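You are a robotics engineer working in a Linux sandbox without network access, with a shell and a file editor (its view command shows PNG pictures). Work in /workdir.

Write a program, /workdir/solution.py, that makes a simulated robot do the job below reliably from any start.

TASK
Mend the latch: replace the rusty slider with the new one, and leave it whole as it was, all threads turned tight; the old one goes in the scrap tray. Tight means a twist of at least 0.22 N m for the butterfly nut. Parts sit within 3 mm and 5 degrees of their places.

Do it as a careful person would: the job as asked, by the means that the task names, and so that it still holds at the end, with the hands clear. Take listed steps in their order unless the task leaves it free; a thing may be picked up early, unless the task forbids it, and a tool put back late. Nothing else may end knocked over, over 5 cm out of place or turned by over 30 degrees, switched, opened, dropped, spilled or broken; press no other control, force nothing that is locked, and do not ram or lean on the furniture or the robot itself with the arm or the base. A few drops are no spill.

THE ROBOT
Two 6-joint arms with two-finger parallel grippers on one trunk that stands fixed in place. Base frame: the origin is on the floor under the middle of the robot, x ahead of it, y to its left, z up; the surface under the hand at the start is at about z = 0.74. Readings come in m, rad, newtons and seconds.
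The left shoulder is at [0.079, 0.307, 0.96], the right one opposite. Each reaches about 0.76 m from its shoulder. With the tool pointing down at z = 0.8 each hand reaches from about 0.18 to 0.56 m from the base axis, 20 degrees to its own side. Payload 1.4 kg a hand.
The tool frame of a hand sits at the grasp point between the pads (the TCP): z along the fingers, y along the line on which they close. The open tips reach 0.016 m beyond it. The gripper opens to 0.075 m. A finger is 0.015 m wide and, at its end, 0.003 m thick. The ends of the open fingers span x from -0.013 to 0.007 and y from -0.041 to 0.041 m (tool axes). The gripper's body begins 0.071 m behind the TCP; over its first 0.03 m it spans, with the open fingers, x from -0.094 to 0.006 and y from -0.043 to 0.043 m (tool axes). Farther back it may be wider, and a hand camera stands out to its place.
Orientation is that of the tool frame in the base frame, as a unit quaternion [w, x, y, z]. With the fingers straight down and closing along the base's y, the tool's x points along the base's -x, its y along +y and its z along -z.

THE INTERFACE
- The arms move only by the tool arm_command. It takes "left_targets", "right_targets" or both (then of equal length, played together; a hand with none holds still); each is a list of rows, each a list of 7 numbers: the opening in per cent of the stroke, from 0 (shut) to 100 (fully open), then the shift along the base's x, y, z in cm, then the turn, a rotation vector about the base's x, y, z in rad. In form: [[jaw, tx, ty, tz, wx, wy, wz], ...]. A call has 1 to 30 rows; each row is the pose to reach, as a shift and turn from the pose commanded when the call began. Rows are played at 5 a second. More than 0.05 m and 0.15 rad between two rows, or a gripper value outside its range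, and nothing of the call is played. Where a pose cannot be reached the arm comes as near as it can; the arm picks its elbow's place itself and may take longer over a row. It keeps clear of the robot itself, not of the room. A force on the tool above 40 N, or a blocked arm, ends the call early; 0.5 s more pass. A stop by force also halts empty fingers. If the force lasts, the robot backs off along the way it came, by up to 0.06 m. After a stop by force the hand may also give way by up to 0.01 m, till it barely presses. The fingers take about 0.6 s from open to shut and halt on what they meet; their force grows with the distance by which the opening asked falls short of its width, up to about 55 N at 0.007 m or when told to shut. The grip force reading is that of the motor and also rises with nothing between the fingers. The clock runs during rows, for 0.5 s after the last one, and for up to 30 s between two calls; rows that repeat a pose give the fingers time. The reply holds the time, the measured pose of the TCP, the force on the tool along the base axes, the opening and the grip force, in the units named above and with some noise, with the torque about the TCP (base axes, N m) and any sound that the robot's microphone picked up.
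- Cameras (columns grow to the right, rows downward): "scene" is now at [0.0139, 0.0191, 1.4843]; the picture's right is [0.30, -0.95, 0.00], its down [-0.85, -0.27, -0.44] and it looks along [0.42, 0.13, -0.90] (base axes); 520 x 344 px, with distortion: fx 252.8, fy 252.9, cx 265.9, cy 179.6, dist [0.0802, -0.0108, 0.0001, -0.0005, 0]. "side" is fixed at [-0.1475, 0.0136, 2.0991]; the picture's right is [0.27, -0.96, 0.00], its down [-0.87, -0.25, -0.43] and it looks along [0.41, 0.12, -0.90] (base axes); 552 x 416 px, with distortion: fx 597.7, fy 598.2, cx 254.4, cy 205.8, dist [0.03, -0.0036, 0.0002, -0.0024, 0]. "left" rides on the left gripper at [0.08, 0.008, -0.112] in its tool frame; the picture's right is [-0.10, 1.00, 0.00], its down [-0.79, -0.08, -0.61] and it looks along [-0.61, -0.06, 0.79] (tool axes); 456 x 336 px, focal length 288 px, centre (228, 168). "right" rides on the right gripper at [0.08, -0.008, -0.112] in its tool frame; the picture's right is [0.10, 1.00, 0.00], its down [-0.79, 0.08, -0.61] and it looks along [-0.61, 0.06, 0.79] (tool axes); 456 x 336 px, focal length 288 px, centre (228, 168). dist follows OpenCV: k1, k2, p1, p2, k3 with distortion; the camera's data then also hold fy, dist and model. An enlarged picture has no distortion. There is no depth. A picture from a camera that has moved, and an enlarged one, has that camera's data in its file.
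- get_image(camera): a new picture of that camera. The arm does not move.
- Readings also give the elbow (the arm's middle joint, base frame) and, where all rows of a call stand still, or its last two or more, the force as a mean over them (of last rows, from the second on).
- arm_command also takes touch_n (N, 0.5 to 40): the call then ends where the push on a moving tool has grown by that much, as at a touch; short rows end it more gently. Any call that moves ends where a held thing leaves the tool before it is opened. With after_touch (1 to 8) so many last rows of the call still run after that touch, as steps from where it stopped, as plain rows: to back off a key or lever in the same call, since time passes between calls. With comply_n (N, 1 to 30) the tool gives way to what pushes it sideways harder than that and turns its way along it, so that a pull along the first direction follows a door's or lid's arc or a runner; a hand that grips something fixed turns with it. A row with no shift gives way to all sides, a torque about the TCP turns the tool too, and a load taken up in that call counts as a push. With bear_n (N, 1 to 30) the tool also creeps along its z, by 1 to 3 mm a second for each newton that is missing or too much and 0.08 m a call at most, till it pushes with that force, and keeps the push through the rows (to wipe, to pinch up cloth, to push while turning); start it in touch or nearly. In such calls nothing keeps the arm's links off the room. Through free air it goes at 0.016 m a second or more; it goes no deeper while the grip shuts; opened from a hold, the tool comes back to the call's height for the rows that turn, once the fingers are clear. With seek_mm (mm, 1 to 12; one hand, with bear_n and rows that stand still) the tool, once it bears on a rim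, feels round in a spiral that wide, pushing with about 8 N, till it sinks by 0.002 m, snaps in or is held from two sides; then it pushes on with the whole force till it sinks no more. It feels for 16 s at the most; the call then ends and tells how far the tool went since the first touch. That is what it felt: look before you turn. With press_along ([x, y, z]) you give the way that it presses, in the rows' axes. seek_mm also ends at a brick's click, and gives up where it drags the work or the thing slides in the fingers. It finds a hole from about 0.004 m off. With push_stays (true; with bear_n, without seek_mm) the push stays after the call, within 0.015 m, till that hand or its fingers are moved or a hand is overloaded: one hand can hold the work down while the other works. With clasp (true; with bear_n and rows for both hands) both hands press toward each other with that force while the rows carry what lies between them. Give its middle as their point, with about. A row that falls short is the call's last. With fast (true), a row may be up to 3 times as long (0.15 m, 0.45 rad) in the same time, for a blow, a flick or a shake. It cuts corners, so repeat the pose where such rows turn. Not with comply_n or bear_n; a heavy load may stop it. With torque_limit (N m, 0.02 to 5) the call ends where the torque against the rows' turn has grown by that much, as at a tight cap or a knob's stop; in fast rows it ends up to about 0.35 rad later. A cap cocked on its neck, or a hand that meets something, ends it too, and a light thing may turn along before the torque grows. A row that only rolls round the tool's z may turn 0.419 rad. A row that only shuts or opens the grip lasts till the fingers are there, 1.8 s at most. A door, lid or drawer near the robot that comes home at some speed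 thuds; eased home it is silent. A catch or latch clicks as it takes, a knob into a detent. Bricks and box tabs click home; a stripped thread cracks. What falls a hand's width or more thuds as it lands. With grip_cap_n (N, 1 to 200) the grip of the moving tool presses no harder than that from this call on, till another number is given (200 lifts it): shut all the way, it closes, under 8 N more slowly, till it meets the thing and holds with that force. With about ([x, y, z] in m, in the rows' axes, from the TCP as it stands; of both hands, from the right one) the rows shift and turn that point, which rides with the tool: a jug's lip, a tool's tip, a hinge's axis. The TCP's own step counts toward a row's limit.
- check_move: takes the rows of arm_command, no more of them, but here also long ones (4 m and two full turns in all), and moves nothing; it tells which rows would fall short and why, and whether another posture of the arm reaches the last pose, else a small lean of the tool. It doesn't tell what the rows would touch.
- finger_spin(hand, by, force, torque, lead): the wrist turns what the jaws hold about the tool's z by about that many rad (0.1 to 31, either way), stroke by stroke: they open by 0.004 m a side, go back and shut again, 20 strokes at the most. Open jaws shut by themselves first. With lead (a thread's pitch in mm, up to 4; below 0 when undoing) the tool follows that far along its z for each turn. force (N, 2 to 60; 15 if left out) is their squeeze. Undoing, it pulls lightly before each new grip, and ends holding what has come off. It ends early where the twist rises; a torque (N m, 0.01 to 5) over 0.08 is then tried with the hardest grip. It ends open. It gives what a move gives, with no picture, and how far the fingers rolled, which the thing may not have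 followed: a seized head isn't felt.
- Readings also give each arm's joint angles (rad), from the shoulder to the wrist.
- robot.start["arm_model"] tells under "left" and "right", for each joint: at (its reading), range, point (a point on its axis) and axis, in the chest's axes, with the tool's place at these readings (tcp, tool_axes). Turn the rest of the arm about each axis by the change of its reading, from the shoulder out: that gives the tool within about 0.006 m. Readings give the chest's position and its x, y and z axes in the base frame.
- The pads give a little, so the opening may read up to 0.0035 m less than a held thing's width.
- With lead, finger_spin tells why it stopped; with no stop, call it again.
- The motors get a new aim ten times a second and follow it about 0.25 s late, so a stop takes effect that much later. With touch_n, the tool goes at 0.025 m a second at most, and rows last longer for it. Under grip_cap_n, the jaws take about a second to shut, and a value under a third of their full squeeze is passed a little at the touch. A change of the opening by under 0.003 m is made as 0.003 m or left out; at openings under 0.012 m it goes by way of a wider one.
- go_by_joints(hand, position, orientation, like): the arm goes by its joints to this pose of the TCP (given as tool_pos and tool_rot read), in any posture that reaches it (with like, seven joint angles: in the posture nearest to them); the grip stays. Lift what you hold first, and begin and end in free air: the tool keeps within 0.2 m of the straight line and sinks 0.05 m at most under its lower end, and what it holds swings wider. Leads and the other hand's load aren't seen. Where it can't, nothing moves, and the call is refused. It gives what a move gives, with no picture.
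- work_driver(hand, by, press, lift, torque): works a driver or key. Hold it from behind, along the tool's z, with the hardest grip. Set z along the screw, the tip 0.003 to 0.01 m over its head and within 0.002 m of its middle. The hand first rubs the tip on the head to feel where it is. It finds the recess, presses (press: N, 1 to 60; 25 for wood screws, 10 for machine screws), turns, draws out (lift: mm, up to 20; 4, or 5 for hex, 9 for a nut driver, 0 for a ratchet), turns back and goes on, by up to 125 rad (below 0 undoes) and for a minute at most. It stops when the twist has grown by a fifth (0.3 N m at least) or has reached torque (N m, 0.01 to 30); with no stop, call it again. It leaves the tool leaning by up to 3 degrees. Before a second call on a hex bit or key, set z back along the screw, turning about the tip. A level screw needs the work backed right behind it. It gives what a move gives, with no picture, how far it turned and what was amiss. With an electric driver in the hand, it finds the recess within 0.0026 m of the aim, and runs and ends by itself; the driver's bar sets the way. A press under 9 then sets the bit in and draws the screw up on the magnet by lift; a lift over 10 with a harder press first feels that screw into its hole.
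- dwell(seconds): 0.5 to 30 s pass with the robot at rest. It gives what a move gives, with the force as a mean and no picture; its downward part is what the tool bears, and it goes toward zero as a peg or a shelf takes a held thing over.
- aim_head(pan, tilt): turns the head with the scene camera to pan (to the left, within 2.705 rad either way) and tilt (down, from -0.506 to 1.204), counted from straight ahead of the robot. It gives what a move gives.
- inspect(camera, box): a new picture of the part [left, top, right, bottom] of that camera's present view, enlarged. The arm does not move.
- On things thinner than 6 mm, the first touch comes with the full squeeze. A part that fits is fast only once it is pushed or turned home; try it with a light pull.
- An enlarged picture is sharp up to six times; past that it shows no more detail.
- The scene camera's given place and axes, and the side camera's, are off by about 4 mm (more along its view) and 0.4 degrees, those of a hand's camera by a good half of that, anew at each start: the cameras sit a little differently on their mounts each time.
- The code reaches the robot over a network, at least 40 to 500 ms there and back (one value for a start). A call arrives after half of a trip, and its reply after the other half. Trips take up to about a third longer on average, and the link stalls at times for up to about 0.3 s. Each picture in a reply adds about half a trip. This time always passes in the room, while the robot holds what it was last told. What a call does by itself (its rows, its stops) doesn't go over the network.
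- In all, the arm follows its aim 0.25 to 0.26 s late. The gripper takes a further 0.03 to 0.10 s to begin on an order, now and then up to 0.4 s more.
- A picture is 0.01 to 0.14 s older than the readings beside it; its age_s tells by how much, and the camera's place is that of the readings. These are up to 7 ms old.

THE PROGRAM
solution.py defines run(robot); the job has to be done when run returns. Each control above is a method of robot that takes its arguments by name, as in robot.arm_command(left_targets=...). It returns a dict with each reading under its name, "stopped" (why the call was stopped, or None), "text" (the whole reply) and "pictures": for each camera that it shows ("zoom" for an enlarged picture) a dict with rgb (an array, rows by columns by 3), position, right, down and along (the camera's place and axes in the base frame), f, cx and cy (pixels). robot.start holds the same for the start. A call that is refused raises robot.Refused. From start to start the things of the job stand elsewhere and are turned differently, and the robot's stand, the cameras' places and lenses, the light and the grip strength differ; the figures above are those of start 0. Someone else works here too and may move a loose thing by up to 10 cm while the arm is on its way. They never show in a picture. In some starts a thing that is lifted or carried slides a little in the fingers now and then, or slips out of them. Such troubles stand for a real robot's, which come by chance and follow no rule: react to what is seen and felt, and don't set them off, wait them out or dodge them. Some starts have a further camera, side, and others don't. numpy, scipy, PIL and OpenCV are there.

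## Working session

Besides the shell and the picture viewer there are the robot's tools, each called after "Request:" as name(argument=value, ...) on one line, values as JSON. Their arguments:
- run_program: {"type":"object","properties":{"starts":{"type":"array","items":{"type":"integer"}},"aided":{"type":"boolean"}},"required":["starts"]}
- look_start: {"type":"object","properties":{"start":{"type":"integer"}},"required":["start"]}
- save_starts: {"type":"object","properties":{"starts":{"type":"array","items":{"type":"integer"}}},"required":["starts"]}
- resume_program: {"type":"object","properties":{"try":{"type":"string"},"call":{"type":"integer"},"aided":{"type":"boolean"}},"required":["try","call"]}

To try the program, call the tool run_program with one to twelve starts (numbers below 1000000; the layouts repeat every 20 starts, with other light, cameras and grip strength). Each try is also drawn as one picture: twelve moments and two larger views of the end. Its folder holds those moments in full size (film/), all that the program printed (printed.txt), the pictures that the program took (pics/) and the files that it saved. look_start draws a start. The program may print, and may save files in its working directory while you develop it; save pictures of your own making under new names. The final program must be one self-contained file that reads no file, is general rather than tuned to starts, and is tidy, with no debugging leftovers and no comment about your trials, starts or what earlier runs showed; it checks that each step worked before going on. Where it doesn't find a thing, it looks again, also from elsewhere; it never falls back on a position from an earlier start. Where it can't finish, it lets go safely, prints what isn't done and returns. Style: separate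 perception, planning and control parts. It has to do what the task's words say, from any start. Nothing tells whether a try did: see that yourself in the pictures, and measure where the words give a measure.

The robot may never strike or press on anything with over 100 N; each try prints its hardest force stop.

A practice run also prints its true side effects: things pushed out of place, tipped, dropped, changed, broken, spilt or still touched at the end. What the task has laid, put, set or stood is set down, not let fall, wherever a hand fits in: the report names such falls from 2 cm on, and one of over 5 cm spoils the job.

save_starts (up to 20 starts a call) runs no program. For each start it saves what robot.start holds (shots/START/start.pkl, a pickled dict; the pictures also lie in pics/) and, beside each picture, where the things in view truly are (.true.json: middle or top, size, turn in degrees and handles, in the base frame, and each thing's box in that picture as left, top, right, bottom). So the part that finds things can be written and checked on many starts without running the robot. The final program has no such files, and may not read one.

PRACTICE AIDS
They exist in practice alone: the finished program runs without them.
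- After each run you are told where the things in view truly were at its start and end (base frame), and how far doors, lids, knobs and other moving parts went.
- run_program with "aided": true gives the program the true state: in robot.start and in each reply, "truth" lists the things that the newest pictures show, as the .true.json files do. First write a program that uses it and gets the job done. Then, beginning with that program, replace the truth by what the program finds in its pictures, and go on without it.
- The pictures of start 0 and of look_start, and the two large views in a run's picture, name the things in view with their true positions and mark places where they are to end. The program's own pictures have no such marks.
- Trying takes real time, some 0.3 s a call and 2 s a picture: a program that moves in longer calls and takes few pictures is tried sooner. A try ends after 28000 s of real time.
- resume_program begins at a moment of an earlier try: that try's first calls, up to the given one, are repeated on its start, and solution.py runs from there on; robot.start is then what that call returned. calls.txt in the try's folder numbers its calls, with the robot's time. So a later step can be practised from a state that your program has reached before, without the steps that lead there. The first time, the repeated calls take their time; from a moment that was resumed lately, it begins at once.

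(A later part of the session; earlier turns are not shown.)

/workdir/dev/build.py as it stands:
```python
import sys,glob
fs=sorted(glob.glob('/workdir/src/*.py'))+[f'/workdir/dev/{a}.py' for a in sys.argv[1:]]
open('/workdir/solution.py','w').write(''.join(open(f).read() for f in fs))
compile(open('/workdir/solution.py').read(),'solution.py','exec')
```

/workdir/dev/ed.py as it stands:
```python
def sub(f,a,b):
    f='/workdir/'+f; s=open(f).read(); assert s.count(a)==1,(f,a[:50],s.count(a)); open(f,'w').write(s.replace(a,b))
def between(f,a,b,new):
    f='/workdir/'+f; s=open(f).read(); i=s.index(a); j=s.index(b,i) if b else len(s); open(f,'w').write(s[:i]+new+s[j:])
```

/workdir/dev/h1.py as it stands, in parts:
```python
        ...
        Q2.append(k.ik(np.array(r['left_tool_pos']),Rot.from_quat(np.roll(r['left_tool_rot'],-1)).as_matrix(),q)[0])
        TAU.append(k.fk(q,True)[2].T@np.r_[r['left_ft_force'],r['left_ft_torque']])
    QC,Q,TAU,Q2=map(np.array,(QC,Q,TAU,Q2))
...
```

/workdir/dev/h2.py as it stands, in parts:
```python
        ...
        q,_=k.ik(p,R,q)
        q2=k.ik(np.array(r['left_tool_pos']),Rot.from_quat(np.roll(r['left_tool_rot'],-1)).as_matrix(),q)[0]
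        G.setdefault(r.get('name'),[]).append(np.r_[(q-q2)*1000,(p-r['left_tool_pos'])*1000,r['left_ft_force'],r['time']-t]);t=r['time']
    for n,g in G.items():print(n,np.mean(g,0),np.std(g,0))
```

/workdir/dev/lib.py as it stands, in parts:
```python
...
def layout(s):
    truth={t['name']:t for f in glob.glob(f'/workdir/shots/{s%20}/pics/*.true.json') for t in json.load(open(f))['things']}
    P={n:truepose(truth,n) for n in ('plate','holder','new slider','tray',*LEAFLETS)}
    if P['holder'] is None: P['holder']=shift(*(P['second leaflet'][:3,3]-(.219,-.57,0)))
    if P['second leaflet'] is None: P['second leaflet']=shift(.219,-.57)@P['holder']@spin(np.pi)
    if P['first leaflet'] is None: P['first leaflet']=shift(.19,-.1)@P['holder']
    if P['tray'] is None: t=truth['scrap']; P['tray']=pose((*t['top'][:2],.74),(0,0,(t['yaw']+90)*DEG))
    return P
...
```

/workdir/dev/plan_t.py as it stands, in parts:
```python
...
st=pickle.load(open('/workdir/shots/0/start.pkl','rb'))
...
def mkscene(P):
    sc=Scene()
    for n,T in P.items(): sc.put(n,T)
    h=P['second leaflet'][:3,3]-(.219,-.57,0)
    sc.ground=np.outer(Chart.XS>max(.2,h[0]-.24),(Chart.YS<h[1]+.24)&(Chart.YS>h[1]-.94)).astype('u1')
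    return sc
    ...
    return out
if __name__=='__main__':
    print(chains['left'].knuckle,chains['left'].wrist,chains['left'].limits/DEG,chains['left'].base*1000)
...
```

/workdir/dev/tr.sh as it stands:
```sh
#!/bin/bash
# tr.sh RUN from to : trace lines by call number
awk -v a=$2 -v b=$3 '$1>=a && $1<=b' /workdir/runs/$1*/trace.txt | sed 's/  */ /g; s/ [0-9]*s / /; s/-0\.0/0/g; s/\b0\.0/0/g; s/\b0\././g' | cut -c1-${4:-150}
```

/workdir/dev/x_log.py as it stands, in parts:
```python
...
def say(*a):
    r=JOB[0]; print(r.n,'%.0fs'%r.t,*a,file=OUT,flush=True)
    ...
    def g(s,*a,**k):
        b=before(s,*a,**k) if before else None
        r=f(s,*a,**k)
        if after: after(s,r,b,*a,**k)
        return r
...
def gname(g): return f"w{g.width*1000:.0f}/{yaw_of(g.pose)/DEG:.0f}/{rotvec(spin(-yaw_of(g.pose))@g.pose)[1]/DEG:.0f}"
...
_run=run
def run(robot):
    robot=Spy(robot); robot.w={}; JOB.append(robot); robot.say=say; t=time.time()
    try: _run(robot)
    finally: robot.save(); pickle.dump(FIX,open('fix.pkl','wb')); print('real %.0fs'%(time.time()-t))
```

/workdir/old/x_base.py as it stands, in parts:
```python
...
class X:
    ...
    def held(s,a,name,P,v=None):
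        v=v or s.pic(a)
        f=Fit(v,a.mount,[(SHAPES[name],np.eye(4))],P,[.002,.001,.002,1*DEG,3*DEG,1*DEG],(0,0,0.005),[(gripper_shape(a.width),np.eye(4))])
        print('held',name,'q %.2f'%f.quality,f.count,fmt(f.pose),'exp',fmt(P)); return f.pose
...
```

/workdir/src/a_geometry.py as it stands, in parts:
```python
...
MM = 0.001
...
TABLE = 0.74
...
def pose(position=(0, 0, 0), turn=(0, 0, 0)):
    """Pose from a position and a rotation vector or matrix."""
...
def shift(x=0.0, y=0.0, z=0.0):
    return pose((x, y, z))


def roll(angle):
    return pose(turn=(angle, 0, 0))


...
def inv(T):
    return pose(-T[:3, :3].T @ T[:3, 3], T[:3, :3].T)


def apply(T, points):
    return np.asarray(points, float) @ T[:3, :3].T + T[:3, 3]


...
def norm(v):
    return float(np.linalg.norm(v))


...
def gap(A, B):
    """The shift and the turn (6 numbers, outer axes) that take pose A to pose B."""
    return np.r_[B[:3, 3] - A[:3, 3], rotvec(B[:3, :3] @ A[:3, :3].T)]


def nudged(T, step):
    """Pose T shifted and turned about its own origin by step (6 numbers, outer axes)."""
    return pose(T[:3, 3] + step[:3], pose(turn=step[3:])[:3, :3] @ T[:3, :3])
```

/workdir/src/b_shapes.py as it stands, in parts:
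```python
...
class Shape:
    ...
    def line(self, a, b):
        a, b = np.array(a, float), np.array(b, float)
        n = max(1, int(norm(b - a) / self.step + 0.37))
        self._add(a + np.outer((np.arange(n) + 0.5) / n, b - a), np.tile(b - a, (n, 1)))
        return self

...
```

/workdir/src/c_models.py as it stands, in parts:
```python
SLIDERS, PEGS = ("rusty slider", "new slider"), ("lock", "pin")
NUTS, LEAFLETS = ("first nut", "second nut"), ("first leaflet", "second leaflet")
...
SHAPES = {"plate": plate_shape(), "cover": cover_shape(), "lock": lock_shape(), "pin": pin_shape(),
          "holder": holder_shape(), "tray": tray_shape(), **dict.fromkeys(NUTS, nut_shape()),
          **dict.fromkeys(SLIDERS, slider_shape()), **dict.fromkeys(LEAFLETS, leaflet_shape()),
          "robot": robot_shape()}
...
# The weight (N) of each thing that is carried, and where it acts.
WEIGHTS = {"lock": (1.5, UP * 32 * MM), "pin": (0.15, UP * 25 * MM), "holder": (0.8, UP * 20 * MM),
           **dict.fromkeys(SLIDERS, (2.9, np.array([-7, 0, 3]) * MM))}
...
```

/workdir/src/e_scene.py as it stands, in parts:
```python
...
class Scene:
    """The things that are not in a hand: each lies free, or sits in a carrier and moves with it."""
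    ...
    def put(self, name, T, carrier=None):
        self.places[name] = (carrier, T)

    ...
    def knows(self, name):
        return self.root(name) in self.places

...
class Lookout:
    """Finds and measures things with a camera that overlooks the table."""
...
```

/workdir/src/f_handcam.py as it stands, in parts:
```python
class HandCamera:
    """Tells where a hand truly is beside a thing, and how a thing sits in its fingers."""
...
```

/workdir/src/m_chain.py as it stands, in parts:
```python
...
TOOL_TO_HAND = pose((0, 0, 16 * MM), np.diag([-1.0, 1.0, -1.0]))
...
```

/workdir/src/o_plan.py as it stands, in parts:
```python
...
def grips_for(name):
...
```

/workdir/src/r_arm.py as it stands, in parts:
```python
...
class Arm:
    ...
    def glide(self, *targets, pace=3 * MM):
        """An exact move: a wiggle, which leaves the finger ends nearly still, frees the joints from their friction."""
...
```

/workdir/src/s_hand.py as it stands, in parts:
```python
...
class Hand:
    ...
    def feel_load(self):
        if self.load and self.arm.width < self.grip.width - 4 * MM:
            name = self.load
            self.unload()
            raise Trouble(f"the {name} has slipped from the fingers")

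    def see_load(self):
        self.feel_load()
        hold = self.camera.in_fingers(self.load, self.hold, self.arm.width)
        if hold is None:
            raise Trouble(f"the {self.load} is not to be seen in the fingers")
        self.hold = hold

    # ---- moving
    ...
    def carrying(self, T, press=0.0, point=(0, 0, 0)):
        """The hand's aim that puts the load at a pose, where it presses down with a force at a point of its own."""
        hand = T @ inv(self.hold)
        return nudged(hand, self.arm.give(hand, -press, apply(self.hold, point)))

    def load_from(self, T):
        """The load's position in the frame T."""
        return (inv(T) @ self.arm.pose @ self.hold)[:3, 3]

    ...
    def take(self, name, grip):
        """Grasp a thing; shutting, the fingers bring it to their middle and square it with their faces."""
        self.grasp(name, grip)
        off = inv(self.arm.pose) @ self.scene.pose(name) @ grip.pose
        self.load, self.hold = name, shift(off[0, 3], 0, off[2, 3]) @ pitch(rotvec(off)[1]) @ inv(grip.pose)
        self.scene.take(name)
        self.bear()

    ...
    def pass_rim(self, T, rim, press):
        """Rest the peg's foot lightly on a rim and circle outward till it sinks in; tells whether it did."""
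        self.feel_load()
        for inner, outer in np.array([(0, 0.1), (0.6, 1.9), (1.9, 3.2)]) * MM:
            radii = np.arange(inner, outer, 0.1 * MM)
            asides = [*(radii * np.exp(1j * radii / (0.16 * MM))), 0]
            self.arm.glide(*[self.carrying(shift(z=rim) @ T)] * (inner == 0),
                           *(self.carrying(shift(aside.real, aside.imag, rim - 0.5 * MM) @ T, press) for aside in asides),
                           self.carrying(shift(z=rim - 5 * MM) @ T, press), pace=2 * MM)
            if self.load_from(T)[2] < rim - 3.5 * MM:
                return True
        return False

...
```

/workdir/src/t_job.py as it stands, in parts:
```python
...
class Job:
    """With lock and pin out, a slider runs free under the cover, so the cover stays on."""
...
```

```bash
cd /workdir/dev && python3 - <<'E'
from ed import *
between('src/s_hand.py','''        self.feel_load()
        for inner, outer''','''            if self.load_from(T)[2] < rim - 3.5''','''        self.feel_load()
        for inner, outer in np.array([(0, 0.1), (0.6, 1.9), (1.9, 3.2)]) * MM:
            spiral = [shift(r * np.cos(r / (0.16 * MM)), r * np.sin(r / (0.16 * MM)), -0.5 * MM) for r in np.arange(inner, outer, 0.1 * MM)]
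            pressing = [self.carrying(step @ shift(z=rim) @ T, press) for step in (*spiral, shift(z=-0.5 * MM), shift(z=-5 * MM))]
            self.arm.glide(*([] if inner else [self.carrying(shift(z=rim) @ T)]), *pressing, pace=2 * MM)
''')
sub('dev/x_log.py','''    try: _run(robot)
''','''    try: _run(robot)
    except Exception as e: say(traceback.format_exc()); print('CRASH',repr(e)[:150],traceback.extract_tb(e.__traceback__)[-1].line[:80])
''')
E
cat > mock.py <<'E'
"kinematic mock: exercises the control and planning code with perception stubbed"
from plan_t import *
class Refused(Exception): pass
class Mock:
    Refused=Refused
    def __init__(s,lay,events=None):
        s.start=st; s.true=mkscene(layout(lay)); s.n=0; s.t=0; s.held={}; s.events=events or (lambda s:None)
        s.T={k:pose(st[k+'_tool_pos'],Rotation.from_quat(np.roll(st[k+'_tool_rot'],-1)).as_matrix()) for k in('left','right')}; s.cmd=dict(s.T); s.w=dict(left=.075,right=.075); s.tw=0
    def arm_command(s,**k):
        (key,rows),=k.items(); side=key.split('_')[0]; R=np.array(rows); s.n+=1; s.t+=.2*len(R)+.8; text=''
        d=np.diff(np.vstack([np.zeros(7),R]),axis=0)
        if len(R)>30 or np.linalg.norm(d[:,1:4],axis=1).max()>5 or max(norm(gap(pose(turn=a),pose(turn=b))[3:]) for a,b in zip(np.vstack([np.zeros(3),R[:,4:]]),R[:,4:]))>.15: print('REFUSED'); raise Refused('row')
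        old=s.T[side]; s.cmd[side]=s.T[side]=nudged(s.cmd[side],np.r_[R[-1,1:4]/100,R[-1,4:]]); H=s.T[side]@TOOL_TO_HAND; jaw=R[-1,0]*.00075; tr=s.true
        if side in s.held:
            n,h=s.held[side]; low=apply(H@h,np.vstack(SHAPES[n].corners))[:,2].min()
            if low<TABLE: s.T[side]=shift(z=TABLE-low)@s.T[side]; H=s.T[side]@TOOL_TO_HAND
            if n in NUTS: s.tw-=gap(old,s.T[side])[5]
            if n in PEGS: text='heard: snap'
            if jaw>0: tr.put(n,H@h); del s.held[side]; s.tw=0
        if side not in s.held:
            if jaw==0 and s.w[side]>0:
                d,n,w=min((norm(gap(tr.pose(n)@g.pose,H)*[1,1,1,.02,.02,.02]),n,g.width) for n in (*SLIDERS,*PEGS,*NUTS,'holder') if tr.knows(n) for g in grips_for(n))
                if d<.008: s.held[side]=(n,inv(H)@tr.pose(n)); tr.take(n); jaw=w
            s.w[side]=jaw
        s.events(s)
        r=dict(text=text,stopped=None)
        for k,T in s.T.items(): r.update({k+'_tool_pos':T[:3,3],k+'_tool_rot':np.roll(Rotation.from_matrix(T[:3,:3]).as_quat(),1),k+'_width':s.w[k],k+'_ft_force':np.zeros(3),k+'_ft_torque':[0,0,s.tw]})
        return r
exec(open('/workdir/dev/mock_stubs.py').read())
_mv=Job.move
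def mv(s,n,side,g,sp): print(f"{n[:3]}:{side[0]}{gname(g)}>{sp.carrier or ''}",end=' ',flush=True); return _mv(s,n,side,g,sp)
Job.move=mv
if __name__=='__main__':
    for lay in sys.argv[1:]:
        m=Mock(int(lay)); print(lay,end=' '); t=time.time(); run(m); print('   ',m.n,'moves %.0fs'%m.t,'cpu %.0fs'%(time.time()-t))
E
cat > mock_stubs.py <<'E'
HandCamera.view=lambda s,points=None:None
HandCamera.reading=lambda s,v:s.robot.T[s.side]@TOOL_TO_HAND
HandCamera.calibrate=lambda s,w:True
HandCamera.locate=lambda s,view,hand,*a:nudged(hand,np.full(6,1e-6))
HandCamera.in_fingers=lambda s,n,hold,w:hold
Scene.measure=lambda s,n,*a:s.places[n][1]
def _sv(s,names):
    tr=s.robot.true; s.scene.ground=tr.ground
    for n in names: s.scene.put(n,tr.pose(n))
    return []
Lookout.survey=_sv
E
python3 mock.py 13 6
```

```text
13 hol:lw60/0/-20> loc:lw24/0/10>holder pin:lw15/0/0>holder rus:lw6/90/-40>tray Trouble in scrapping the rusty slider: something is in the left hand's way.
rus:lw6/90/-40>tray Trouble in scrapping the rusty slider: something is in the left hand's way.
rus:lw6/90/-40>tray Trouble in scrapping the rusty slider: something is in the left hand's way.
rus:lw6/90/-40>tray Trouble in scrapping the rusty slider: something is in the left hand's way.
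rus:lw6/90/-40>tray Trouble in scrapping the rusty slider: something is in the left hand's way.
Not done: scrapping the rusty slider, fitting the new slider, fitting the pin, tightening the first nut, tightening the second nut, fitting the lock, the last look.
    106 moves 432s cpu 10s
6 loc:lw24/0/-30>holder pin:lw15/0/10>holder rus:lw6/90/-10> Trouble in scrapping the rusty slider: something is in the left hand's way.
rus:lw6/90/-10> Trouble in scrapping the rusty slider: something is in the left hand's way.
rus:lw6/90/-10> Trouble in scrapping the rusty slider: something is in the left hand's way.
rus:lw6/90/-10> Trouble in scrapping the rusty slider: something is in the left hand's way.
rus:lw6/90/-10> Trouble in scrapping the rusty slider: something is in the left hand's way.
Not done: scrapping the rusty slider, fitting the new slider, fitting the pin, tightening the first nut, tightening the second nut, fitting the lock, the last look.
    103 moves 412s cpu 5s
```

```bash
cd /workdir/dev && echo "Arm.STIFFNESS=Arm.STIFFNESS*1e4" >> mock_stubs.py && python3 mock.py 13 6 && python3 build.py x_base x_log; cd ..; for s in 61 65 77; do dev/tr.sh 024_start$s 22 60 100 | grep -v fit; done | tail -60
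```

```text
13 hol:lw60/0/-20> loc:lw24/0/10>holder pin:lw15/0/0>holder rus:lw6/90/-40>tray new:lw6/-90/0> new:lw6/90/0>plate pin:lw15/0/0>plate loc:lw24/0/10>plate The latch is mended.
    178 moves 631s cpu 9s
6 loc:lw24/0/-30>holder pin:lw15/0/10>holder rus:lw6/90/-10> rus:rw6/90/0>tray new:rw6/90/0> new:lw6/90/-10>plate pin:lw15/0/10>plate loc:lw24/0/-30>plate The latch is mended.
    183 moves 657s cpu 10s
22 travel left [436 542 809] off [-4.8 -1.4 2.8][.6 .7 .8] trim [0 0 0][0 0 0]
24 settle z44 off [-1.4 -.8 -1.8][-.2 .3 .1] F [1 -0 -1] w75.0 
26 grasp z21 off [.5 -.3 0][.2 .1 -.2] F [-2 0 0] w75.0 
29 travel left [447 542 809] off [-2.1 .1 .8][.2 -.1 -.3] trim [.5 .3 .6][.1 -.1 0]
31 settle z48 off [-2.2 -2.0 -3.8][-.3 .5 -.3] F [1 0 -2] w59.5 
32 settle z48 off [-.1 .5 -1.5][-.2 .1 0] F [-1 -0 -3] w59.5 
33 set_down z14 off [1.6 2.3 7.3][.6 -.5 .2] F [2 1 -1] w59.5 
36 MOVED []
36 MOVE lock left w24/0/0 holder [26 0 5] 135
37 travel left [383 249 836] off [4.8 .9 .3][-.2 -.6 .9] trim [2.1 1.5 3.8][.3 -.5 .1]
39 settle z65 off [.8 2.3 2.4][.4 -.3 .3] F [-2 1 -0] w39.5 
40 settle z65 off [.2 .7 .8][.1 -.1 -.1] F [-1 -0 0] w39.5 
42 grasp z48 off [0 .8 .3][.1 -.1 -.1] F [2 -0 -0] w39.5 
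45 !! arm_command ['heard: pop']
45 draw_peg z61 off [.1 .5 2.2][0 0 .2] F [0 0 -0] w23.0 heard: pop
47 draw_peg z94 off [.5 .2 1.2][.2 -.1 .1] F [-1 -1 -1] w23.0 
51 travel left [474 542 832] off [4.9 2.4 12.2][.8 -.6 -.8] trim [1.5 -.3 1.8][0 -.3 -.1]
53 settle z84 off [.1 -.4 -.2][-.3 .1 -.1] F [2 1 -1] w23.0 
56 settle z83 off [1.5 -.2 3.5][.2 -.3 .2] F [-5 -2 -3] w23.0 
57 settle z83 off [.3 -.8 .8][-.2 0 .1] F [0 0 -1] w23.0 
22 travel left [374 537 808] off [-2.5 -1.4 2.6][.2 0 .9] trim [0 0 0][0 0 0]
24 settle z44 off [-2.1 -1.2 -2.3][-.1 .3 0] F [0 0 -0] w75.0 
25 settle z44 off [-.7 .7 .3][-.1 .2 0] F [-3 -1 -1] w75.0 
27 grasp z20 off [1.3 1.1 1.5][0 -.1 .3] F [-2 -2 0] w75.0 
28 grasp z20 off [.6 -.1 -.5][0 0 -.1] F [1 0 -1] w75.0 
31 travel left [369 572 808] off [3.5 1.3 3.5][.9 -1.0 .3] trim [1.7 .6 1.5][.1 -.3 0]
33 settle z48 off [0 -1.7 -4.0][-.4 0 0] F [-0 -1 -3] w59.6 
34 set_down z14 off [2.0 3.8 6.2][.8 -.5 .1] F [3 1 -0] w59.6 
37 MOVED []
37 MOVE lock left w24/0/0 holder [26 0 5] 90
38 travel left [290 267 836] off [5.1 2.3 3.3][-.2 -.4 .9] trim [1.7 1.2 2.9][.3 -.3 0]
40 settle z65 off [.2 2.6 2.8][.4 0 .2] F [-1 -1 0] w39.8 
41 settle z65 off [1.6 -.1 .6][0 -.1 -.1] F [0 0 0] w39.8 
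43 grasp z48 off [.8 .2 1.4][0 -.2 .2] F [-1 1 0] w39.8 
46 !! arm_command ['heard: pop']
46 draw_peg z62 off [.4 .1 .6][.1 -.1 0] F [-0 0 -1] w23.0 heard: pop
48 draw_peg z95 off [1.4 -.9 .7][0 -.2 -.2] F [1 -1 -2] w23.0 
52 travel left [397 575 833] off [2.7 -.1 9.0][.4 -.8 -.6] trim [1.0 -.6 .8][0 -.2 -.1]
54 settle z85 off [.2 -.3 .9][-.1 -.3 0] F [0 1 -1] w23.0 
57 settle z85 off [2.0 -.1 2.3][.2 -.3 -.2] F [-1 -1 -1] w23.0 
58 settle z85 off [.4 .5 .6][.2 -.2 0] F [-0 -1 -1] w23.0 
23 travel left [417 125 839] off [-4.7 4.6 2.6][.4 .1 .7] trim [0 0 0][0 0 0]
25 settle z65 off [-1.8 1.5 -1.3][.2 .2 .1] F [-1 1 1] w40.1 
27 grasp z51 off [-.2 -.1 .1][0 .1 0] F [1 -1 0] w40.1 
30 !! arm_command ['heard: pop']
30 draw_peg z63 off [-.2 -.1 -1.4][-.1 0 -.2] F [0 1 -1] w22.8 heard: pop
32 draw_peg z96 off [-.2 -.7 -.5][0 0 .1] F [-0 0 -2] w22.8 
36 travel left [516 526 834] off [3.5 -1.4 12.3][-.1 -1.3 -.5] trim [.6 -.5 .5][-.1 -.1 0]
38 settle z86 off [.5 0 1.1][0 -.2 .1] F [-3 -1 -0] w22.8 
41 settle z85 off [-.2 -.9 -1.7][-.2 0 -.1] F [0 0 -1] w22.8 
42 settle z85 off [.6 -1.0 -.9][-.1 -.1 -.1] F [-2 -1 -1] w22.8 
43 settle z85 off [.8 -.7 .6][-.1 -.1 0] F [2 1 -2] w22.8 
```

```bash
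cd /workdir && sed -i 's/"holder": (0.8,/"holder": (1.8,/' src/c_models.py && python3 dev/build.py x_base x_log
```

```text
(no output)
```

Request:
run_program(starts=[61,63,64,65,67,69,71,72,73,75,76,77])

```text
start 61: the program ran to its end; ended at 1059 s after 392 calls; force stops 0; side effects: none; picture: runs/025_start61/film.png
truly, at the start (base frame, m): latch plate middle [0.384, 0.278, 0.759], turned -84.0 degrees; slider middle [0.367, 0.053, 0.757], turned -10.0 degrees; latch cover middle [0.388, 0.238, 0.775], turned -84.0 degrees; stop pin middle [0.381, 0.306, 0.765], turned -84.0 degrees; butterfly nut middle [0.336, 0.233, 0.78], turned -84.0 degrees; butterfly nut middle [0.44, 0.244, 0.78], turned -84.0 degrees; cylinder lock middle [0.388, 0.238, 0.776], turned -84.0 degrees; rusty slider middle [0.386, 0.258, 0.775], turned -84.0 degrees; scrap top [0.378, -0.121, 0.744], turned -108.0 degrees; lock holder middle [0.44, 0.53, 0.76], turned -90.0 degrees; scrap tray middle [0.378, -0.121, 0.752], turned -108.0 degrees; latch leaflet middle [0.627, 0.462, 0.873], turned -92.0 degrees; radio leaflet middle [0.659, -0.04, 0.873], turned 90.0 degrees
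truly, at the end (base frame, m): latch plate middle [0.384, 0.278, 0.759], turned -84.0 degrees; slider middle [0.386, 0.258, 0.775], turned -84.0 degrees; latch cover middle [0.388, 0.238, 0.775], turned -84.0 degrees; stop pin middle [0.381, 0.306, 0.765], turned -85.0 degrees; butterfly nut middle [0.336, 0.233, 0.78], turned -114.0 degrees; butterfly nut middle [0.44, 0.244, 0.78], turned -111.0 degrees; cylinder lock middle [0.388, 0.239, 0.778], turned -82.0 degrees; rusty slider middle [0.384, -0.123, 0.761], turned -18.0 degrees; scrap top [0.378, -0.121, 0.744], turned -108.0 degrees; lock holder middle [0.453, 0.528, 0.76], turned -93.0 degrees
Trouble in fitting the pin: the pin sticks in its hole.
Trouble in fitting the pin: the pin sticks in its hole.
The latch is mended.
real 1846s

start 63: the program ran to its end; ended at 1639 s after 533 calls; force stops 0; side effects: dr lock is still touched; picture: runs/025_start63/film.png
truly, at the start (base frame, m): latch plate middle [0.408, 0.293, 0.759], turned -73.0 degrees; slider middle [0.472, 0.045, 0.757], turned 29.0 degrees; latch cover middle [0.419, 0.255, 0.775], turned -73.0 degrees; stop pin middle [0.4, 0.32, 0.765], turned -73.0 degrees; butterfly nut middle [0.369, 0.24, 0.78], turned -73.0 degrees; butterfly nut middle [0.469, 0.27, 0.78], turned -73.0 degrees; cylinder lock middle [0.419, 0.255, 0.776], turned -73.0 degrees; rusty slider middle [0.414, 0.274, 0.775], turned -73.0 degrees; scrap top [0.451, -0.136, 0.744], turned -104.0 degrees; scrap tray middle [0.451, -0.136, 0.752], turned -104.0 degrees
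truly, at the end (base frame, m): latch plate middle [0.408, 0.293, 0.759], turned -73.0 degrees; slider middle [0.414, 0.274, 0.775], turned -73.0 degrees; latch cover middle [0.419, 0.255, 0.775], turned -73.0 degrees; stop pin middle [0.4, 0.32, 0.765], turned -73.0 degrees; butterfly nut middle [0.369, 0.24, 0.78], turned -102.0 degrees; butterfly nut middle [0.469, 0.27, 0.78], turned -99.0 degrees; cylinder lock middle [0.104, 0.5, 0.97], turned 77.0 degrees; rusty slider middle [0.457, -0.144, 0.761], turned -14.0 degrees; scrap top [0.451, -0.136, 0.744], turned -104.0 degrees
Trouble in fitting the new slider: the new slider is not where it was.
Trouble in fitting the lock: the lock does not find its hole.
Trouble in fitting the lock: the lock does not find its hole.
Trouble in fitting the lock: the lock does not find its hole.
Trouble in fitting the lock: the lock does not find its hole.
Trouble in fitting the lock: the lock does not find its hole.
Not done: fitting the lock, the last look.
real 2930s

start 64: the program ran to its end; ended at 1543 s after 487 calls; force stops 0; side effects: dr lock is still touched; picture: runs/025_start64/film.png
truly, at the start (base frame, m): latch plate middle [0.43, 0.291, 0.759], turned -104.0 degrees; slider middle [0.441, 0.069, 0.757], turned 173.0 degrees; latch cover middle [0.421, 0.252, 0.775], turned -104.0 degrees; stop pin middle [0.437, 0.318, 0.765], turned -104.0 degrees; butterfly nut middle [0.37, 0.265, 0.78], turned -104.0 degrees; butterfly nut middle [0.471, 0.24, 0.78], turned -104.0 degrees; cylinder lock middle [0.421, 0.252, 0.776], turned -104.0 degrees; rusty slider middle [0.425, 0.272, 0.775], turned -104.0 degrees; scrap top [0.434, -0.071, 0.744], turned -68.0 degrees; scrap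 tray middle [0.434, -0.071, 0.752], turned -68.0 degrees; lock holder middle [0.49, 0.58, 0.76], turned -90.0 degrees; latch leaflet middle [0.664, 0.468, 0.873], turned -90.0 degrees
truly, at the end (base frame, m): latch plate middle [0.43, 0.291, 0.759], turned -104.0 degrees; slider middle [0.426, 0.272, 0.775], turned -104.0 degrees; latch cover middle [0.421, 0.252, 0.775], turned -104.0 degrees; stop pin middle [0.437, 0.318, 0.765], turned -106.0 degrees; butterfly nut middle [0.37, 0.265, 0.78], turned -130.0 degrees; butterfly nut middle [0.471, 0.24, 0.78], turned -133.0 degrees; cylinder lock middle [0.094, 0.503, 0.974], turned 64.0 degrees; rusty slider middle [0.427, -0.074, 0.761], turned -150.0 degrees; scrap top [0.434, -0.071, 0.744], turned -68.0 degrees
Trouble in fitting the lock: the lock does not find its hole.
Trouble in fitting the lock: the lock does not find its hole.
Trouble in fitting the lock: the lock does not find its hole.
Trouble in fitting the lock: the lock does not find its hole.
Trouble in fitting the lock: the lock does not find its hole.
Not done: fitting the lock, the last look.
real 2970s

start 65: the program ran to its end; ended at 786 s after 273 calls; force stops 0; side effects: none; picture: runs/025_start65/film.png
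truly, at the start (base frame, m): latch plate middle [0.306, 0.298, 0.759], turned -92.0 degrees; slider middle [0.33, 0.038, 0.757], turned -49.0 degrees; latch cover middle [0.305, 0.258, 0.775], turned -92.0 degrees; stop pin middle [0.307, 0.326, 0.765], turned -92.0 degrees; butterfly nut middle [0.253, 0.26, 0.78], turned -92.0 degrees; butterfly nut middle [0.356, 0.256, 0.78], turned -92.0 degrees; cylinder lock middle [0.305, 0.258, 0.776], turned -92.0 degrees; rusty slider middle [0.305, 0.278, 0.775], turned -92.0 degrees; scrap top [0.32, -0.142, 0.744], turned -100.0 degrees; lock holder middle [0.39, 0.53, 0.76], turned -90.0 degrees; scrap tray middle [0.32, -0.142, 0.752], turned -100.0 degrees; latch leaflet middle [0.573, 0.448, 0.873], turned -94.0 degrees; radio leaflet middle [0.609, -0.04, 0.873], turned 90.0 degrees
truly, at the end (base frame, m): latch plate middle [0.306, 0.298, 0.759], turned -92.0 degrees; slider middle [0.305, 0.278, 0.775], turned -93.0 degrees; latch cover middle [0.305, 0.258, 0.775], turned -92.0 degrees; stop pin middle [0.307, 0.326, 0.765], turned -93.0 degrees; butterfly nut middle [0.253, 0.26, 0.78], turned -119.0 degrees; butterfly nut middle [0.357, 0.256, 0.78], turned -118.0 degrees; cylinder lock middle [0.305, 0.258, 0.776], turned -92.0 degrees; rusty slider middle [0.312, -0.139, 0.761], turned 179.0 degrees; scrap top [0.32, -0.142, 0.744], turned -100.0 degrees; lock holder middle [0.386, 0.571, 0.76], turned -89.0 degrees
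The latch is mended.
real 1155s

start 67: the program ran to its end; ended at 603 s after 326 calls; force stops 0; side effects: none; picture: runs/025_start67/film.png
truly, at the start (base frame, m): latch plate middle [0.376, 0.26, 0.759], turned -88.0 degrees; slider middle [0.321, -0.017, 0.757], turned -14.0 degrees; latch cover middle [0.378, 0.22, 0.775], turned -88.0 degrees; stop pin middle [0.375, 0.288, 0.765], turned -88.0 degrees; butterfly nut middle [0.326, 0.218, 0.78], turned -88.0 degrees; butterfly nut middle [0.43, 0.222, 0.78], turned -88.0 degrees; cylinder lock middle [0.378, 0.22, 0.776], turned -88.0 degrees; rusty slider middle [0.377, 0.24, 0.775], turned -88.0 degrees; scrap top [0.345, -0.134, 0.744], turned -95.0 degrees; scrap tray middle [0.345, -0.134, 0.752], turned -95.0 degrees; lock holder middle [0.39, 0.53, 0.76], turned -90.0 degrees; radio leaflet middle [0.609, -0.04, 0.873], turned 90.0 degrees; latch leaflet middle [0.591, 0.42, 0.873], turned -90.0 degrees
truly, at the end (base frame, m): latch plate middle [0.309, 0.355, 0.759], turned -60.0 degrees; slider middle [0.321, -0.017, 0.757], turned -14.0 degrees; latch cover middle [0.328, 0.32, 0.775], turned -60.0 degrees; stop pin middle [0.363, 0.53, 0.781], turned 0.0 degrees; butterfly nut middle [0.283, 0.295, 0.78], turned -60.0 degrees; butterfly nut middle [0.374, 0.346, 0.78], turned -60.0 degrees; cylinder lock middle [0.415, 0.529, 0.772], turned 1.0 degrees; rusty slider middle [0.288, 0.392, 0.775], turned -60.0 degrees; scrap top [0.345, -0.134, 0.744], turned -95.0 degrees; lock holder middle [0.389, 0.529, 0.76], turned -90.0 degrees
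Trouble in scrapping the rusty slider: the rusty slider does not slide.
Trouble in scrapping the rusty slider: the left arm stopped: stopped in row 14 (left hand): the held thing left the tool; the commanded pose is now the measured one.
Trouble in scrapping the rusty slider: the rusty slider cannot be found.
Trouble in making room for the sliders: the rusty slider cannot be found.
Trouble in making room for the sliders: the rusty slider cannot be found.
Trouble in making room for the sliders: the rusty slider cannot be found.
Trouble in making room for the sliders: the rusty slider cannot be found.
Trouble in making room for the sliders: the rusty slider cannot be found.
Not done: making room for the sliders, scrapping the rusty slider, fitting the new slider, fitting the pin, tightening the first nut, tightening the second nut, fitting the lock, the last look.
real 945s

start 69: the program ran to its end; ended at 700 s after 248 calls; force stops 0; side effects: none; picture: runs/025_start69/film.png
truly, at the start (base frame, m): latch plate middle [0.404, 0.218, 0.759], turned -82.0 degrees; slider middle [0.415, -0.036, 0.757], turned -164.0 degrees; latch cover middle [0.409, 0.178, 0.775], turned -82.0 degrees; stop pin middle [0.4, 0.246, 0.765], turned -82.0 degrees; butterfly nut middle [0.358, 0.171, 0.78], turned -82.0 degrees; butterfly nut middle [0.461, 0.186, 0.78], turned -82.0 degrees; cylinder lock middle [0.409, 0.178, 0.776], turned -82.0 degrees; rusty slider middle [0.406, 0.198, 0.775], turned -82.0 degrees; scrap top [0.398, -0.199, 0.744], turned -116.0 degrees; scrap tray middle [0.398, -0.199, 0.752], turned -116.0 degrees; lock holder middle [0.44, 0.53, 0.76], turned -90.0 degrees; latch leaflet middle [0.633, 0.412, 0.873], turned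 -91.0 degrees; radio leaflet middle [0.659, -0.04, 0.873], turned 90.0 degrees
truly, at the end (base frame, m): latch plate middle [0.404, 0.218, 0.759], turned -82.0 degrees; slider middle [0.407, 0.198, 0.775], turned -82.0 degrees; latch cover middle [0.409, 0.178, 0.775], turned -82.0 degrees; stop pin middle [0.4, 0.246, 0.765], turned -83.0 degrees; butterfly nut middle [0.358, 0.171, 0.78], turned -109.0 degrees; butterfly nut middle [0.461, 0.186, 0.78], turned -106.0 degrees; cylinder lock middle [0.409, 0.178, 0.776], turned -82.0 degrees; rusty slider middle [0.403, -0.208, 0.761], turned -34.0 degrees; scrap top [0.398, -0.199, 0.744], turned -116.0 degrees; lock holder middle [0.441, 0.531, 0.76], turned -89.0 degrees
The latch is mended.
real 1093s

start 71: the program ran to its end; ended at 556 s after 354 calls; force stops 0; side effects: none; picture: runs/025_start71/film.png
truly, at the start (base frame, m): latch plate middle [0.359, 0.343, 0.759], turned -92.0 degrees; slider middle [0.366, 0.068, 0.757], turned -174.0 degrees; latch cover middle [0.358, 0.303, 0.775], turned -92.0 degrees; stop pin middle [0.36, 0.371, 0.765], turned -92.0 degrees; butterfly nut middle [0.306, 0.305, 0.78], turned -92.0 degrees; butterfly nut middle [0.41, 0.301, 0.78], turned -92.0 degrees; cylinder lock middle [0.358, 0.303, 0.776], turned -92.0 degrees; rusty slider middle [0.358, 0.323, 0.775], turned -92.0 degrees; scrap top [0.377, -0.056, 0.744], turned -88.0 degrees; scrap tray middle [0.377, -0.056, 0.752], turned -88.0 degrees; lock holder middle [0.44, 0.63, 0.76], turned -90.0 degrees; latch leaflet middle [0.622, 0.58, 0.873], turned -92.0 degrees; radio leaflet middle [0.659, 0.06, 0.873], turned 90.0 degrees
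truly, at the end (base frame, m): latch plate middle [0.284, 0.405, 0.759], turned -56.0 degrees; slider middle [0.366, 0.068, 0.757], turned -174.0 degrees; latch cover middle [0.306, 0.371, 0.775], turned -56.0 degrees; stop pin middle [0.409, 0.629, 0.781], turned 149.0 degrees; butterfly nut middle [0.263, 0.342, 0.78], turned -56.0 degrees; butterfly nut middle [0.349, 0.4, 0.78], turned -56.0 degrees; cylinder lock middle [0.46, 0.628, 0.772], turned 1.0 degrees; rusty slider middle [0.249, 0.457, 0.775], turned -56.0 degrees; scrap top [0.377, -0.056, 0.744], turned -88.0 degrees; lock holder middle [0.434, 0.628, 0.76], turned -90.0 degrees
Trouble in scrapping the rusty slider: the rusty slider does not slide.
Trouble in scrapping the rusty slider: the left arm stopped: stopped in row 16 (left hand): the held thing left the tool; the commanded pose is now the measured one.
Trouble in scrapping the rusty slider: the rusty slider cannot be found.
Trouble in making room for the sliders: the rusty slider cannot be found.
Trouble in making room for the sliders: the rusty slider cannot be found.
Trouble in making room for the sliders: the rusty slider cannot be found.
Trouble in making room for the sliders: the rusty slider cannot be found.
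Trouble in making room for the sliders: the rusty slider cannot be found.
Not done: making room for the sliders, scrapping the rusty slider, fitting the new slider, fitting the pin, tightening the first nut, tightening the second nut, fitting the lock, the last look.
real 1025s

start 72: the program ran to its end; ended at 765 s after 270 calls; force stops 0; side effects: none; picture: runs/025_start72/film.png
truly, at the start (base frame, m): latch plate middle [0.352, 0.313, 0.759], turned -85.0 degrees; slider middle [0.399, 0.07, 0.757], turned 154.0 degrees; latch cover middle [0.355, 0.274, 0.775], turned -85.0 degrees; stop pin middle [0.35, 0.341, 0.765], turned -85.0 degrees; butterfly nut middle [0.303, 0.269, 0.78], turned -85.0 degrees; butterfly nut middle [0.407, 0.278, 0.78], turned -85.0 degrees; cylinder lock middle [0.355, 0.274, 0.776], turned -85.0 degrees; rusty slider middle [0.354, 0.293, 0.775], turned -85.0 degrees; scrap top [0.374, -0.112, 0.744], turned -109.0 degrees; scrap tray middle [0.374, -0.112, 0.752], turned -109.0 degrees; lock holder middle [0.44, 0.58, 0.76], turned -90.0 degrees; radio leaflet middle [0.659, 0.01, 0.873], turned 90.0 degrees
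truly, at the end (base frame, m): latch plate middle [0.352, 0.313, 0.759], turned -85.0 degrees; slider middle [0.354, 0.293, 0.775], turned -85.0 degrees; latch cover middle [0.355, 0.274, 0.775], turned -85.0 degrees; stop pin middle [0.35, 0.341, 0.765], turned -86.0 degrees; butterfly nut middle [0.303, 0.269, 0.78], turned -109.0 degrees; butterfly nut middle [0.407, 0.278, 0.78], turned -112.0 degrees; cylinder lock middle [0.355, 0.274, 0.776], turned -87.0 degrees; rusty slider middle [0.378, -0.113, 0.761], turned -19.0 degrees; scrap top [0.374, -0.112, 0.744], turned -109.0 degrees; lock holder middle [0.44, 0.58, 0.76], turned -91.0 degrees
The latch is mended.
real 1153s

start 73: the program ran to its end; ended at 342 s after 173 calls; force stops 0; side effects: none; picture: runs/025_start73/film.png
truly, at the start (base frame, m): latch plate middle [0.354, 0.337, 0.759], turned -95.0 degrees; slider middle [0.361, 0.096, 0.757], turned 18.0 degrees; latch cover middle [0.351, 0.297, 0.775], turned -95.0 degrees; stop pin middle [0.356, 0.365, 0.765], turned -95.0 degrees; butterfly nut middle [0.299, 0.302, 0.78], turned -95.0 degrees; butterfly nut middle [0.402, 0.293, 0.78], turned -95.0 degrees; cylinder lock middle [0.351, 0.297, 0.776], turned -95.0 degrees; rusty slider middle [0.352, 0.317, 0.775], turned -95.0 degrees; scrap top [0.409, -0.117, 0.744], turned -72.0 degrees; scrap tray middle [0.409, -0.117, 0.752], turned -72.0 degrees; lock holder middle [0.44, 0.58, 0.76], turned -90.0 degrees; latch leaflet middle [0.623, 0.521, 0.873], turned -94.0 degrees; radio leaflet middle [0.659, 0.01, 0.873], turned 90.0 degrees
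truly, at the end (base frame, m): latch plate middle [0.286, 0.349, 0.759], turned -70.0 degrees; slider middle [0.361, 0.096, 0.757], turned 18.0 degrees; latch cover middle [0.3, 0.311, 0.775], turned -70.0 degrees; stop pin middle [0.409, 0.601, 0.781], turned -62.0 degrees; butterfly nut middle [0.251, 0.294, 0.78], turned -70.0 degrees; butterfly nut middle [0.349, 0.329, 0.78], turned -70.0 degrees; cylinder lock middle [0.46, 0.599, 0.772], turned 31.0 degrees; rusty slider middle [0.267, 0.401, 0.775], turned -70.0 degrees; scrap top [0.409, -0.117, 0.744], turned -72.0 degrees; lock holder middle [0.434, 0.6, 0.76], turned -92.0 degrees
Trouble in scrapping the rusty slider: the rusty slider does not slide.
Trouble in scrapping the rusty slider: the left arm stopped: stopped in row 11 (left hand): the held thing left the tool; the commanded pose is now the measured one.
Trouble in scrapping the rusty slider: no hand can take the rusty slider where it has to go.
Trouble in scrapping the rusty slider: no hand can take the rusty slider where it has to go.
Trouble in scrapping the rusty slider: no hand can take the rusty slider where it has to go.
Not done: scrapping the rusty slider, fitting the new slider, fitting the pin, tightening the first nut, tightening the second nut, fitting the lock, the last look.
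real 581s

start 75: the program ran to its end; ended at 251 s after 125 calls; force stops 0; side effects: none; picture: runs/025_start75/film.png
truly, at the start (base frame, m): latch plate middle [0.387, 0.169, 0.759], turned -104.0 degrees; slider middle [0.436, -0.044, 0.757], turned -173.0 degrees; latch cover middle [0.378, 0.13, 0.775], turned -104.0 degrees; stop pin middle [0.394, 0.196, 0.765], turned -104.0 degrees; butterfly nut middle [0.327, 0.142, 0.78], turned -104.0 degrees; butterfly nut middle [0.429, 0.118, 0.78], turned -104.0 degrees; cylinder lock middle [0.378, 0.13, 0.776], turned -104.0 degrees; rusty slider middle [0.383, 0.15, 0.775], turned -104.0 degrees; scrap top [0.408, -0.199, 0.744], turned -98.0 degrees; scrap tray middle [0.408, -0.199, 0.752], turned -98.0 degrees; lock holder middle [0.44, 0.53, 0.76], turned -90.0 degrees; latch leaflet middle [0.636, 0.399, 0.873], turned -91.0 degrees; radio leaflet middle [0.659, -0.04, 0.873], turned 90.0 degrees
truly, at the end (base frame, m): latch plate middle [0.387, 0.169, 0.759], turned -104.0 degrees; slider middle [0.436, -0.044, 0.757], turned -173.0 degrees; latch cover middle [0.378, 0.13, 0.775], turned -104.0 degrees; stop pin middle [0.394, 0.196, 0.765], turned -104.0 degrees; butterfly nut middle [0.328, 0.142, 0.78], turned -104.0 degrees; butterfly nut middle [0.429, 0.118, 0.78], turned -104.0 degrees; cylinder lock middle [0.378, 0.13, 0.778], turned -108.0 degrees; rusty slider middle [0.383, 0.15, 0.775], turned -104.0 degrees; scrap top [0.408, -0.199, 0.744], turned -98.0 degrees; lock holder middle [0.44, 0.53, 0.76], turned -90.0 degrees
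Trouble in taking the lock out: the left arm stopped: stopped in row 8 (left hand): the held thing left the tool; the commanded pose is now the measured one.
Trouble in taking the lock out: the lock cannot be found.
Trouble in making room for the sliders: the lock cannot be found.
Trouble in making room for the sliders: the lock cannot be found.
Trouble in making room for the sliders: the lock cannot be found.
Trouble in making room for the sliders: the lock cannot be found.
Trouble in making room for the sliders: the lock cannot be found.
Not done: making room for the sliders, taking the lock out, taking the pin out, scrapping the rusty slider, fitting the new slider, fitting the pin, tightening the first nut, tightening the second nut, fitting the lock, the last look.
real 447s

start 76: the program ran to its end; ended at 606 s after 205 calls; force stops 0; side effects: dr rusty is still touched; picture: runs/025_start76/film.png
truly, at the start (base frame, m): latch plate middle [0.337, 0.196, 0.759], turned -88.0 degrees; slider middle [0.338, -0.056, 0.757], turned 29.0 degrees; latch cover middle [0.338, 0.156, 0.775], turned -88.0 degrees; stop pin middle [0.335, 0.224, 0.765], turned -88.0 degrees; butterfly nut middle [0.286, 0.153, 0.78], turned -88.0 degrees; butterfly nut middle [0.39, 0.158, 0.78], turned -88.0 degrees; cylinder lock middle [0.338, 0.156, 0.776], turned -88.0 degrees; rusty slider middle [0.337, 0.176, 0.775], turned -88.0 degrees; scrap top [0.359, -0.222, 0.744], turned -78.0 degrees; lock holder middle [0.39, 0.48, 0.76], turned -90.0 degrees; scrap tray middle [0.359, -0.222, 0.752], turned -78.0 degrees; latch leaflet middle [0.574, 0.364, 0.873], turned -88.0 degrees; radio leaflet middle [0.609, -0.09, 0.873], turned 90.0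 degrees
truly, at the end (base frame, m): latch plate middle [0.337, 0.196, 0.759], turned -88.0 degrees; slider middle [0.338, -0.056, 0.757], turned 29.0 degrees; latch cover middle [0.338, 0.156, 0.775], turned -88.0 degrees; stop pin middle [0.363, 0.48, 0.781], turned 0.0 degrees; butterfly nut middle [0.286, 0.153, 0.78], turned -88.0 degrees; butterfly nut middle [0.39, 0.158, 0.78], turned -88.0 degrees; cylinder lock middle [0.415, 0.48, 0.772], turned 0.0 degrees; rusty slider middle [0.0, 0.533, 0.984], turned 170.0 degrees; scrap top [0.359, -0.222, 0.744], turned -78.0 degrees; lock holder middle [0.388, 0.479, 0.76], turned -90.0 degrees
Trouble in scrapping the rusty slider: the tray is not where it was.
Trouble in scrapping the rusty slider: the tray is not where it was.
Trouble in scrapping the rusty slider: the tray is not where it was.
Trouble in scrapping the rusty slider: the tray is not where it was.
Trouble in scrapping the rusty slider: the tray is not where it was.
Not done: scrapping the rusty slider, fitting the new slider, fitting the pin, tightening the first nut, tightening the second nut, fitting the lock, the last look.
real 914s

start 77: the program ran to its end; ended at 666 s after 424 calls; force stops 0; side effects: none; picture: runs/025_start77/film.png
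truly, at the start (base frame, m): latch plate middle [0.416, 0.172, 0.759], turned -83.0 degrees; slider middle [0.384, -0.052, 0.757], turned -10.0 degrees; latch cover middle [0.42, 0.132, 0.775], turned -83.0 degrees; stop pin middle [0.412, 0.199, 0.765], turned -83.0 degrees; butterfly nut middle [0.369, 0.126, 0.78], turned -83.0 degrees; butterfly nut middle [0.472, 0.138, 0.78], turned -83.0 degrees; cylinder lock middle [0.42, 0.132, 0.776], turned -83.0 degrees; rusty slider middle [0.418, 0.152, 0.775], turned -83.0 degrees; scrap tray middle [0.434, -0.158, 0.752], turned -94.0 degrees; lock holder middle [0.49, 0.53, 0.76], turned -90.0 degrees; latch leaflet middle [0.681, 0.444, 0.873], turned -92.0 degrees
truly, at the end (base frame, m): latch plate middle [0.416, 0.172, 0.759], turned -83.0 degrees; slider middle [0.384, -0.052, 0.757], turned -10.0 degrees; latch cover middle [0.42, 0.132, 0.775], turned -83.0 degrees; stop pin middle [0.462, 0.529, 0.781], turned 120.0 degrees; butterfly nut middle [0.369, 0.126, 0.78], turned -83.0 degrees; butterfly nut middle [0.472, 0.138, 0.78], turned -83.0 degrees; cylinder lock middle [0.514, 0.528, 0.772], turned 15.0 degrees; rusty slider middle [0.402, 0.202, 0.787], turned 84.0 degrees; scrap top [0.434, -0.158, 0.744], turned -94.0 degrees
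Trouble in scrapping the rusty slider: the left arm stopped: stopped in row 9 (left hand): the held thing left the tool; the commanded pose is now the measured one.
Trouble in scrapping the rusty slider: the left arm stopped: stopped in row 8 (left hand): the held thing left the tool; the commanded pose is now the measured one.
Trouble in scrapping the rusty slider: the rusty slider cannot be found.
Trouble in making room for the sliders: the rusty slider cannot be found.
Trouble in making room for the sliders: the rusty slider cannot be found.
Trouble in making room for the sliders: the rusty slider cannot be found.
Trouble in making room for the sliders: the rusty slider cannot be found.
Trouble in making room for the sliders: the rusty slider cannot be found.
Not done: making room for the sliders, scrapping the rusty slider, fitting the new slider, fitting the pin, tightening the first nut, tightening the second nut, fitting the lock, the last look.
real 1103s
```

```bash
cd /workdir; for s in 67 71 73; do n=$(grep -m1 "MOVE rusty" runs/025_start$s/trace.txt | cut -d' ' -f1); dev/tr.sh 025_start$s $n $((n+13)) 100; done
```

```text
70 fit locate holder q0.57 w0.48 n361 [0 -.9 .3][-.2 .1 .1]
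70 fit measure pin q0.60 w0.59 n63 [-.1 .2 -.6][0 0 0]
70 MOVED []
70 MOVE rusty slider left w6/90/-40 tray [-5 0 4] 180
71 travel left [380 343 825] off [.8 .9 -.4][-.1 .3 -.4] trim [1.0 0 .7][0 -.2 -.1]
72 fit locate plate q0.54 w0.51 n905 [5.1 -2.1 -3.3][.1 .1 .3]
73 settle z56 off [-.2 .6 -.1][-.1 0 .1] F [-1 -0 1] w26.2 
74 fit locate plate q0.57 w0.54 n919 [-1.2 .3 -.1][0 -.8 -.3]
74 fit measure rusty slider q0.62 w0.57 n243 [0 .1 .1][0 0 0]
75 grasp z37 off [-.6 -.1 .5][-.1 -.1 .2] F [-0 -0 -2] w26.2 
77 slide z24 off [18.3 -4.1 13.8][-1.3 -4.2 -.3] F [0 -1 0] w6.6 
78 slide z25 off [16.7 -5.4 12.9][-1.6 -3.7 -.4] F [0 -2 3] w6.6 
79 slide z26 off [14.7 -18.8 11.3][-3.9 -3.6 -1.7] F [-1 -7 4] w7.0 
80 TROUBLE the rusty slider does not slide
80 SURVEY
80 FREE_HANDS
79 fit locate holder q0.63 w0.58 n435 [-1.6 -1.1 .5][.1 0 .8]
79 fit measure pin q0.69 w0.61 n61 [.1 .1 -.5][0 0 0]
79 MOVED []
79 MOVE rusty slider left w6/90/-30 tray [-5 0 4] 180
81 travel left [367 430 823] off [-1.6 .2 -1.9][-.2 .8 .5] trim [-.1 -.2 .1][0 0 0]
82 fit locate plate q0.65 w0.63 n1024 [9.6 1.1 -1.6][-.7 -1.3 -.7]
83 settle z56 off [-1.1 -.8 -.7][.2 .1 0] F [-2 -0 -0] w25.9 
84 fit locate plate q0.61 w0.57 n989 [-.3 .7 -.6][-.1 .1 0]
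84 fit measure rusty slider q0.75 w0.74 n253 [.1 0 0][0 0 0]
85 grasp z35 off [.1 .5 .4][0 0 0] F [-1 -0 0] w25.9 
87 slide z26 off [10.1 -4.7 9.0][-1.4 -2.3 -.2] F [-0 -2 2] w6.7 
88 slide z26 off [8.6 -6.4 8.8][-1.8 -2.0 -.1] F [-1 -2 4] w6.7 
89 slide z27 off [7.2 -14.0 8.1][-2.8 -1.4 -.5] F [-1 -4 4] w6.7 
90 slide z27 off [4.1 -44.9 7.0][-8.6 -.6 -2.0] F [-1 -10 7] w8.1 
91 TROUBLE the rusty slider does not slide
91 SURVEY
91 FREE_HANDS
84 fit locate holder q0.63 w0.55 n468 [0 -.9 .4][-.1 .1 .3]
84 fit measure pin q0.62 w0.54 n40 [.3 .2 -.7][0 .1 0]
84 MOVED []
84 MOVE rusty slider left w6/90/-40 tray [5 0 4] 0
85 travel left [368 422 825] off [1.8 -.8 0][-.6 .2 -.7] trim [1.2 .4 .8][.1 -.2 -.1]
86 fit locate plate q0.57 w0.52 n942 [5.2 1.2 -1.0][-1.3 -.2 1.2]
87 settle z56 off [.6 .3 .9][0 -.3 -.1] F [1 0 -0] w26.2 
88 fit locate plate q0.63 w0.60 n926 [-.1 .8 -.1][-.1 -.1 -.1]
88 fit measure rusty slider q0.64 w0.59 n242 [0 .1 .1][0 .1 0]
89 grasp z37 off [-.6 .3 -.3][-.2 .1 -.1] F [0 0 -0] w26.2 
91 slide z26 off [12.0 -3.5 10.5][-1.3 -2.9 -.6] F [0 -0 3] w6.7 
92 slide z26 off [10.9 -5.4 10.4][-1.7 -2.9 -.7] F [-0 -1 2] w6.7 
93 slide z27 off [8.8 -17.8 8.8][-3.8 -2.3 -1.4] F [-2 -6 4] w6.7 
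94 slide z28 off [4.7 -49.3 7.6][-10.0 -1.2 -3.2] F [-2 -11 9] w8.9 
95 TROUBLE the rusty slider does not slide
95 SURVEY
95 FREE_HANDS
```

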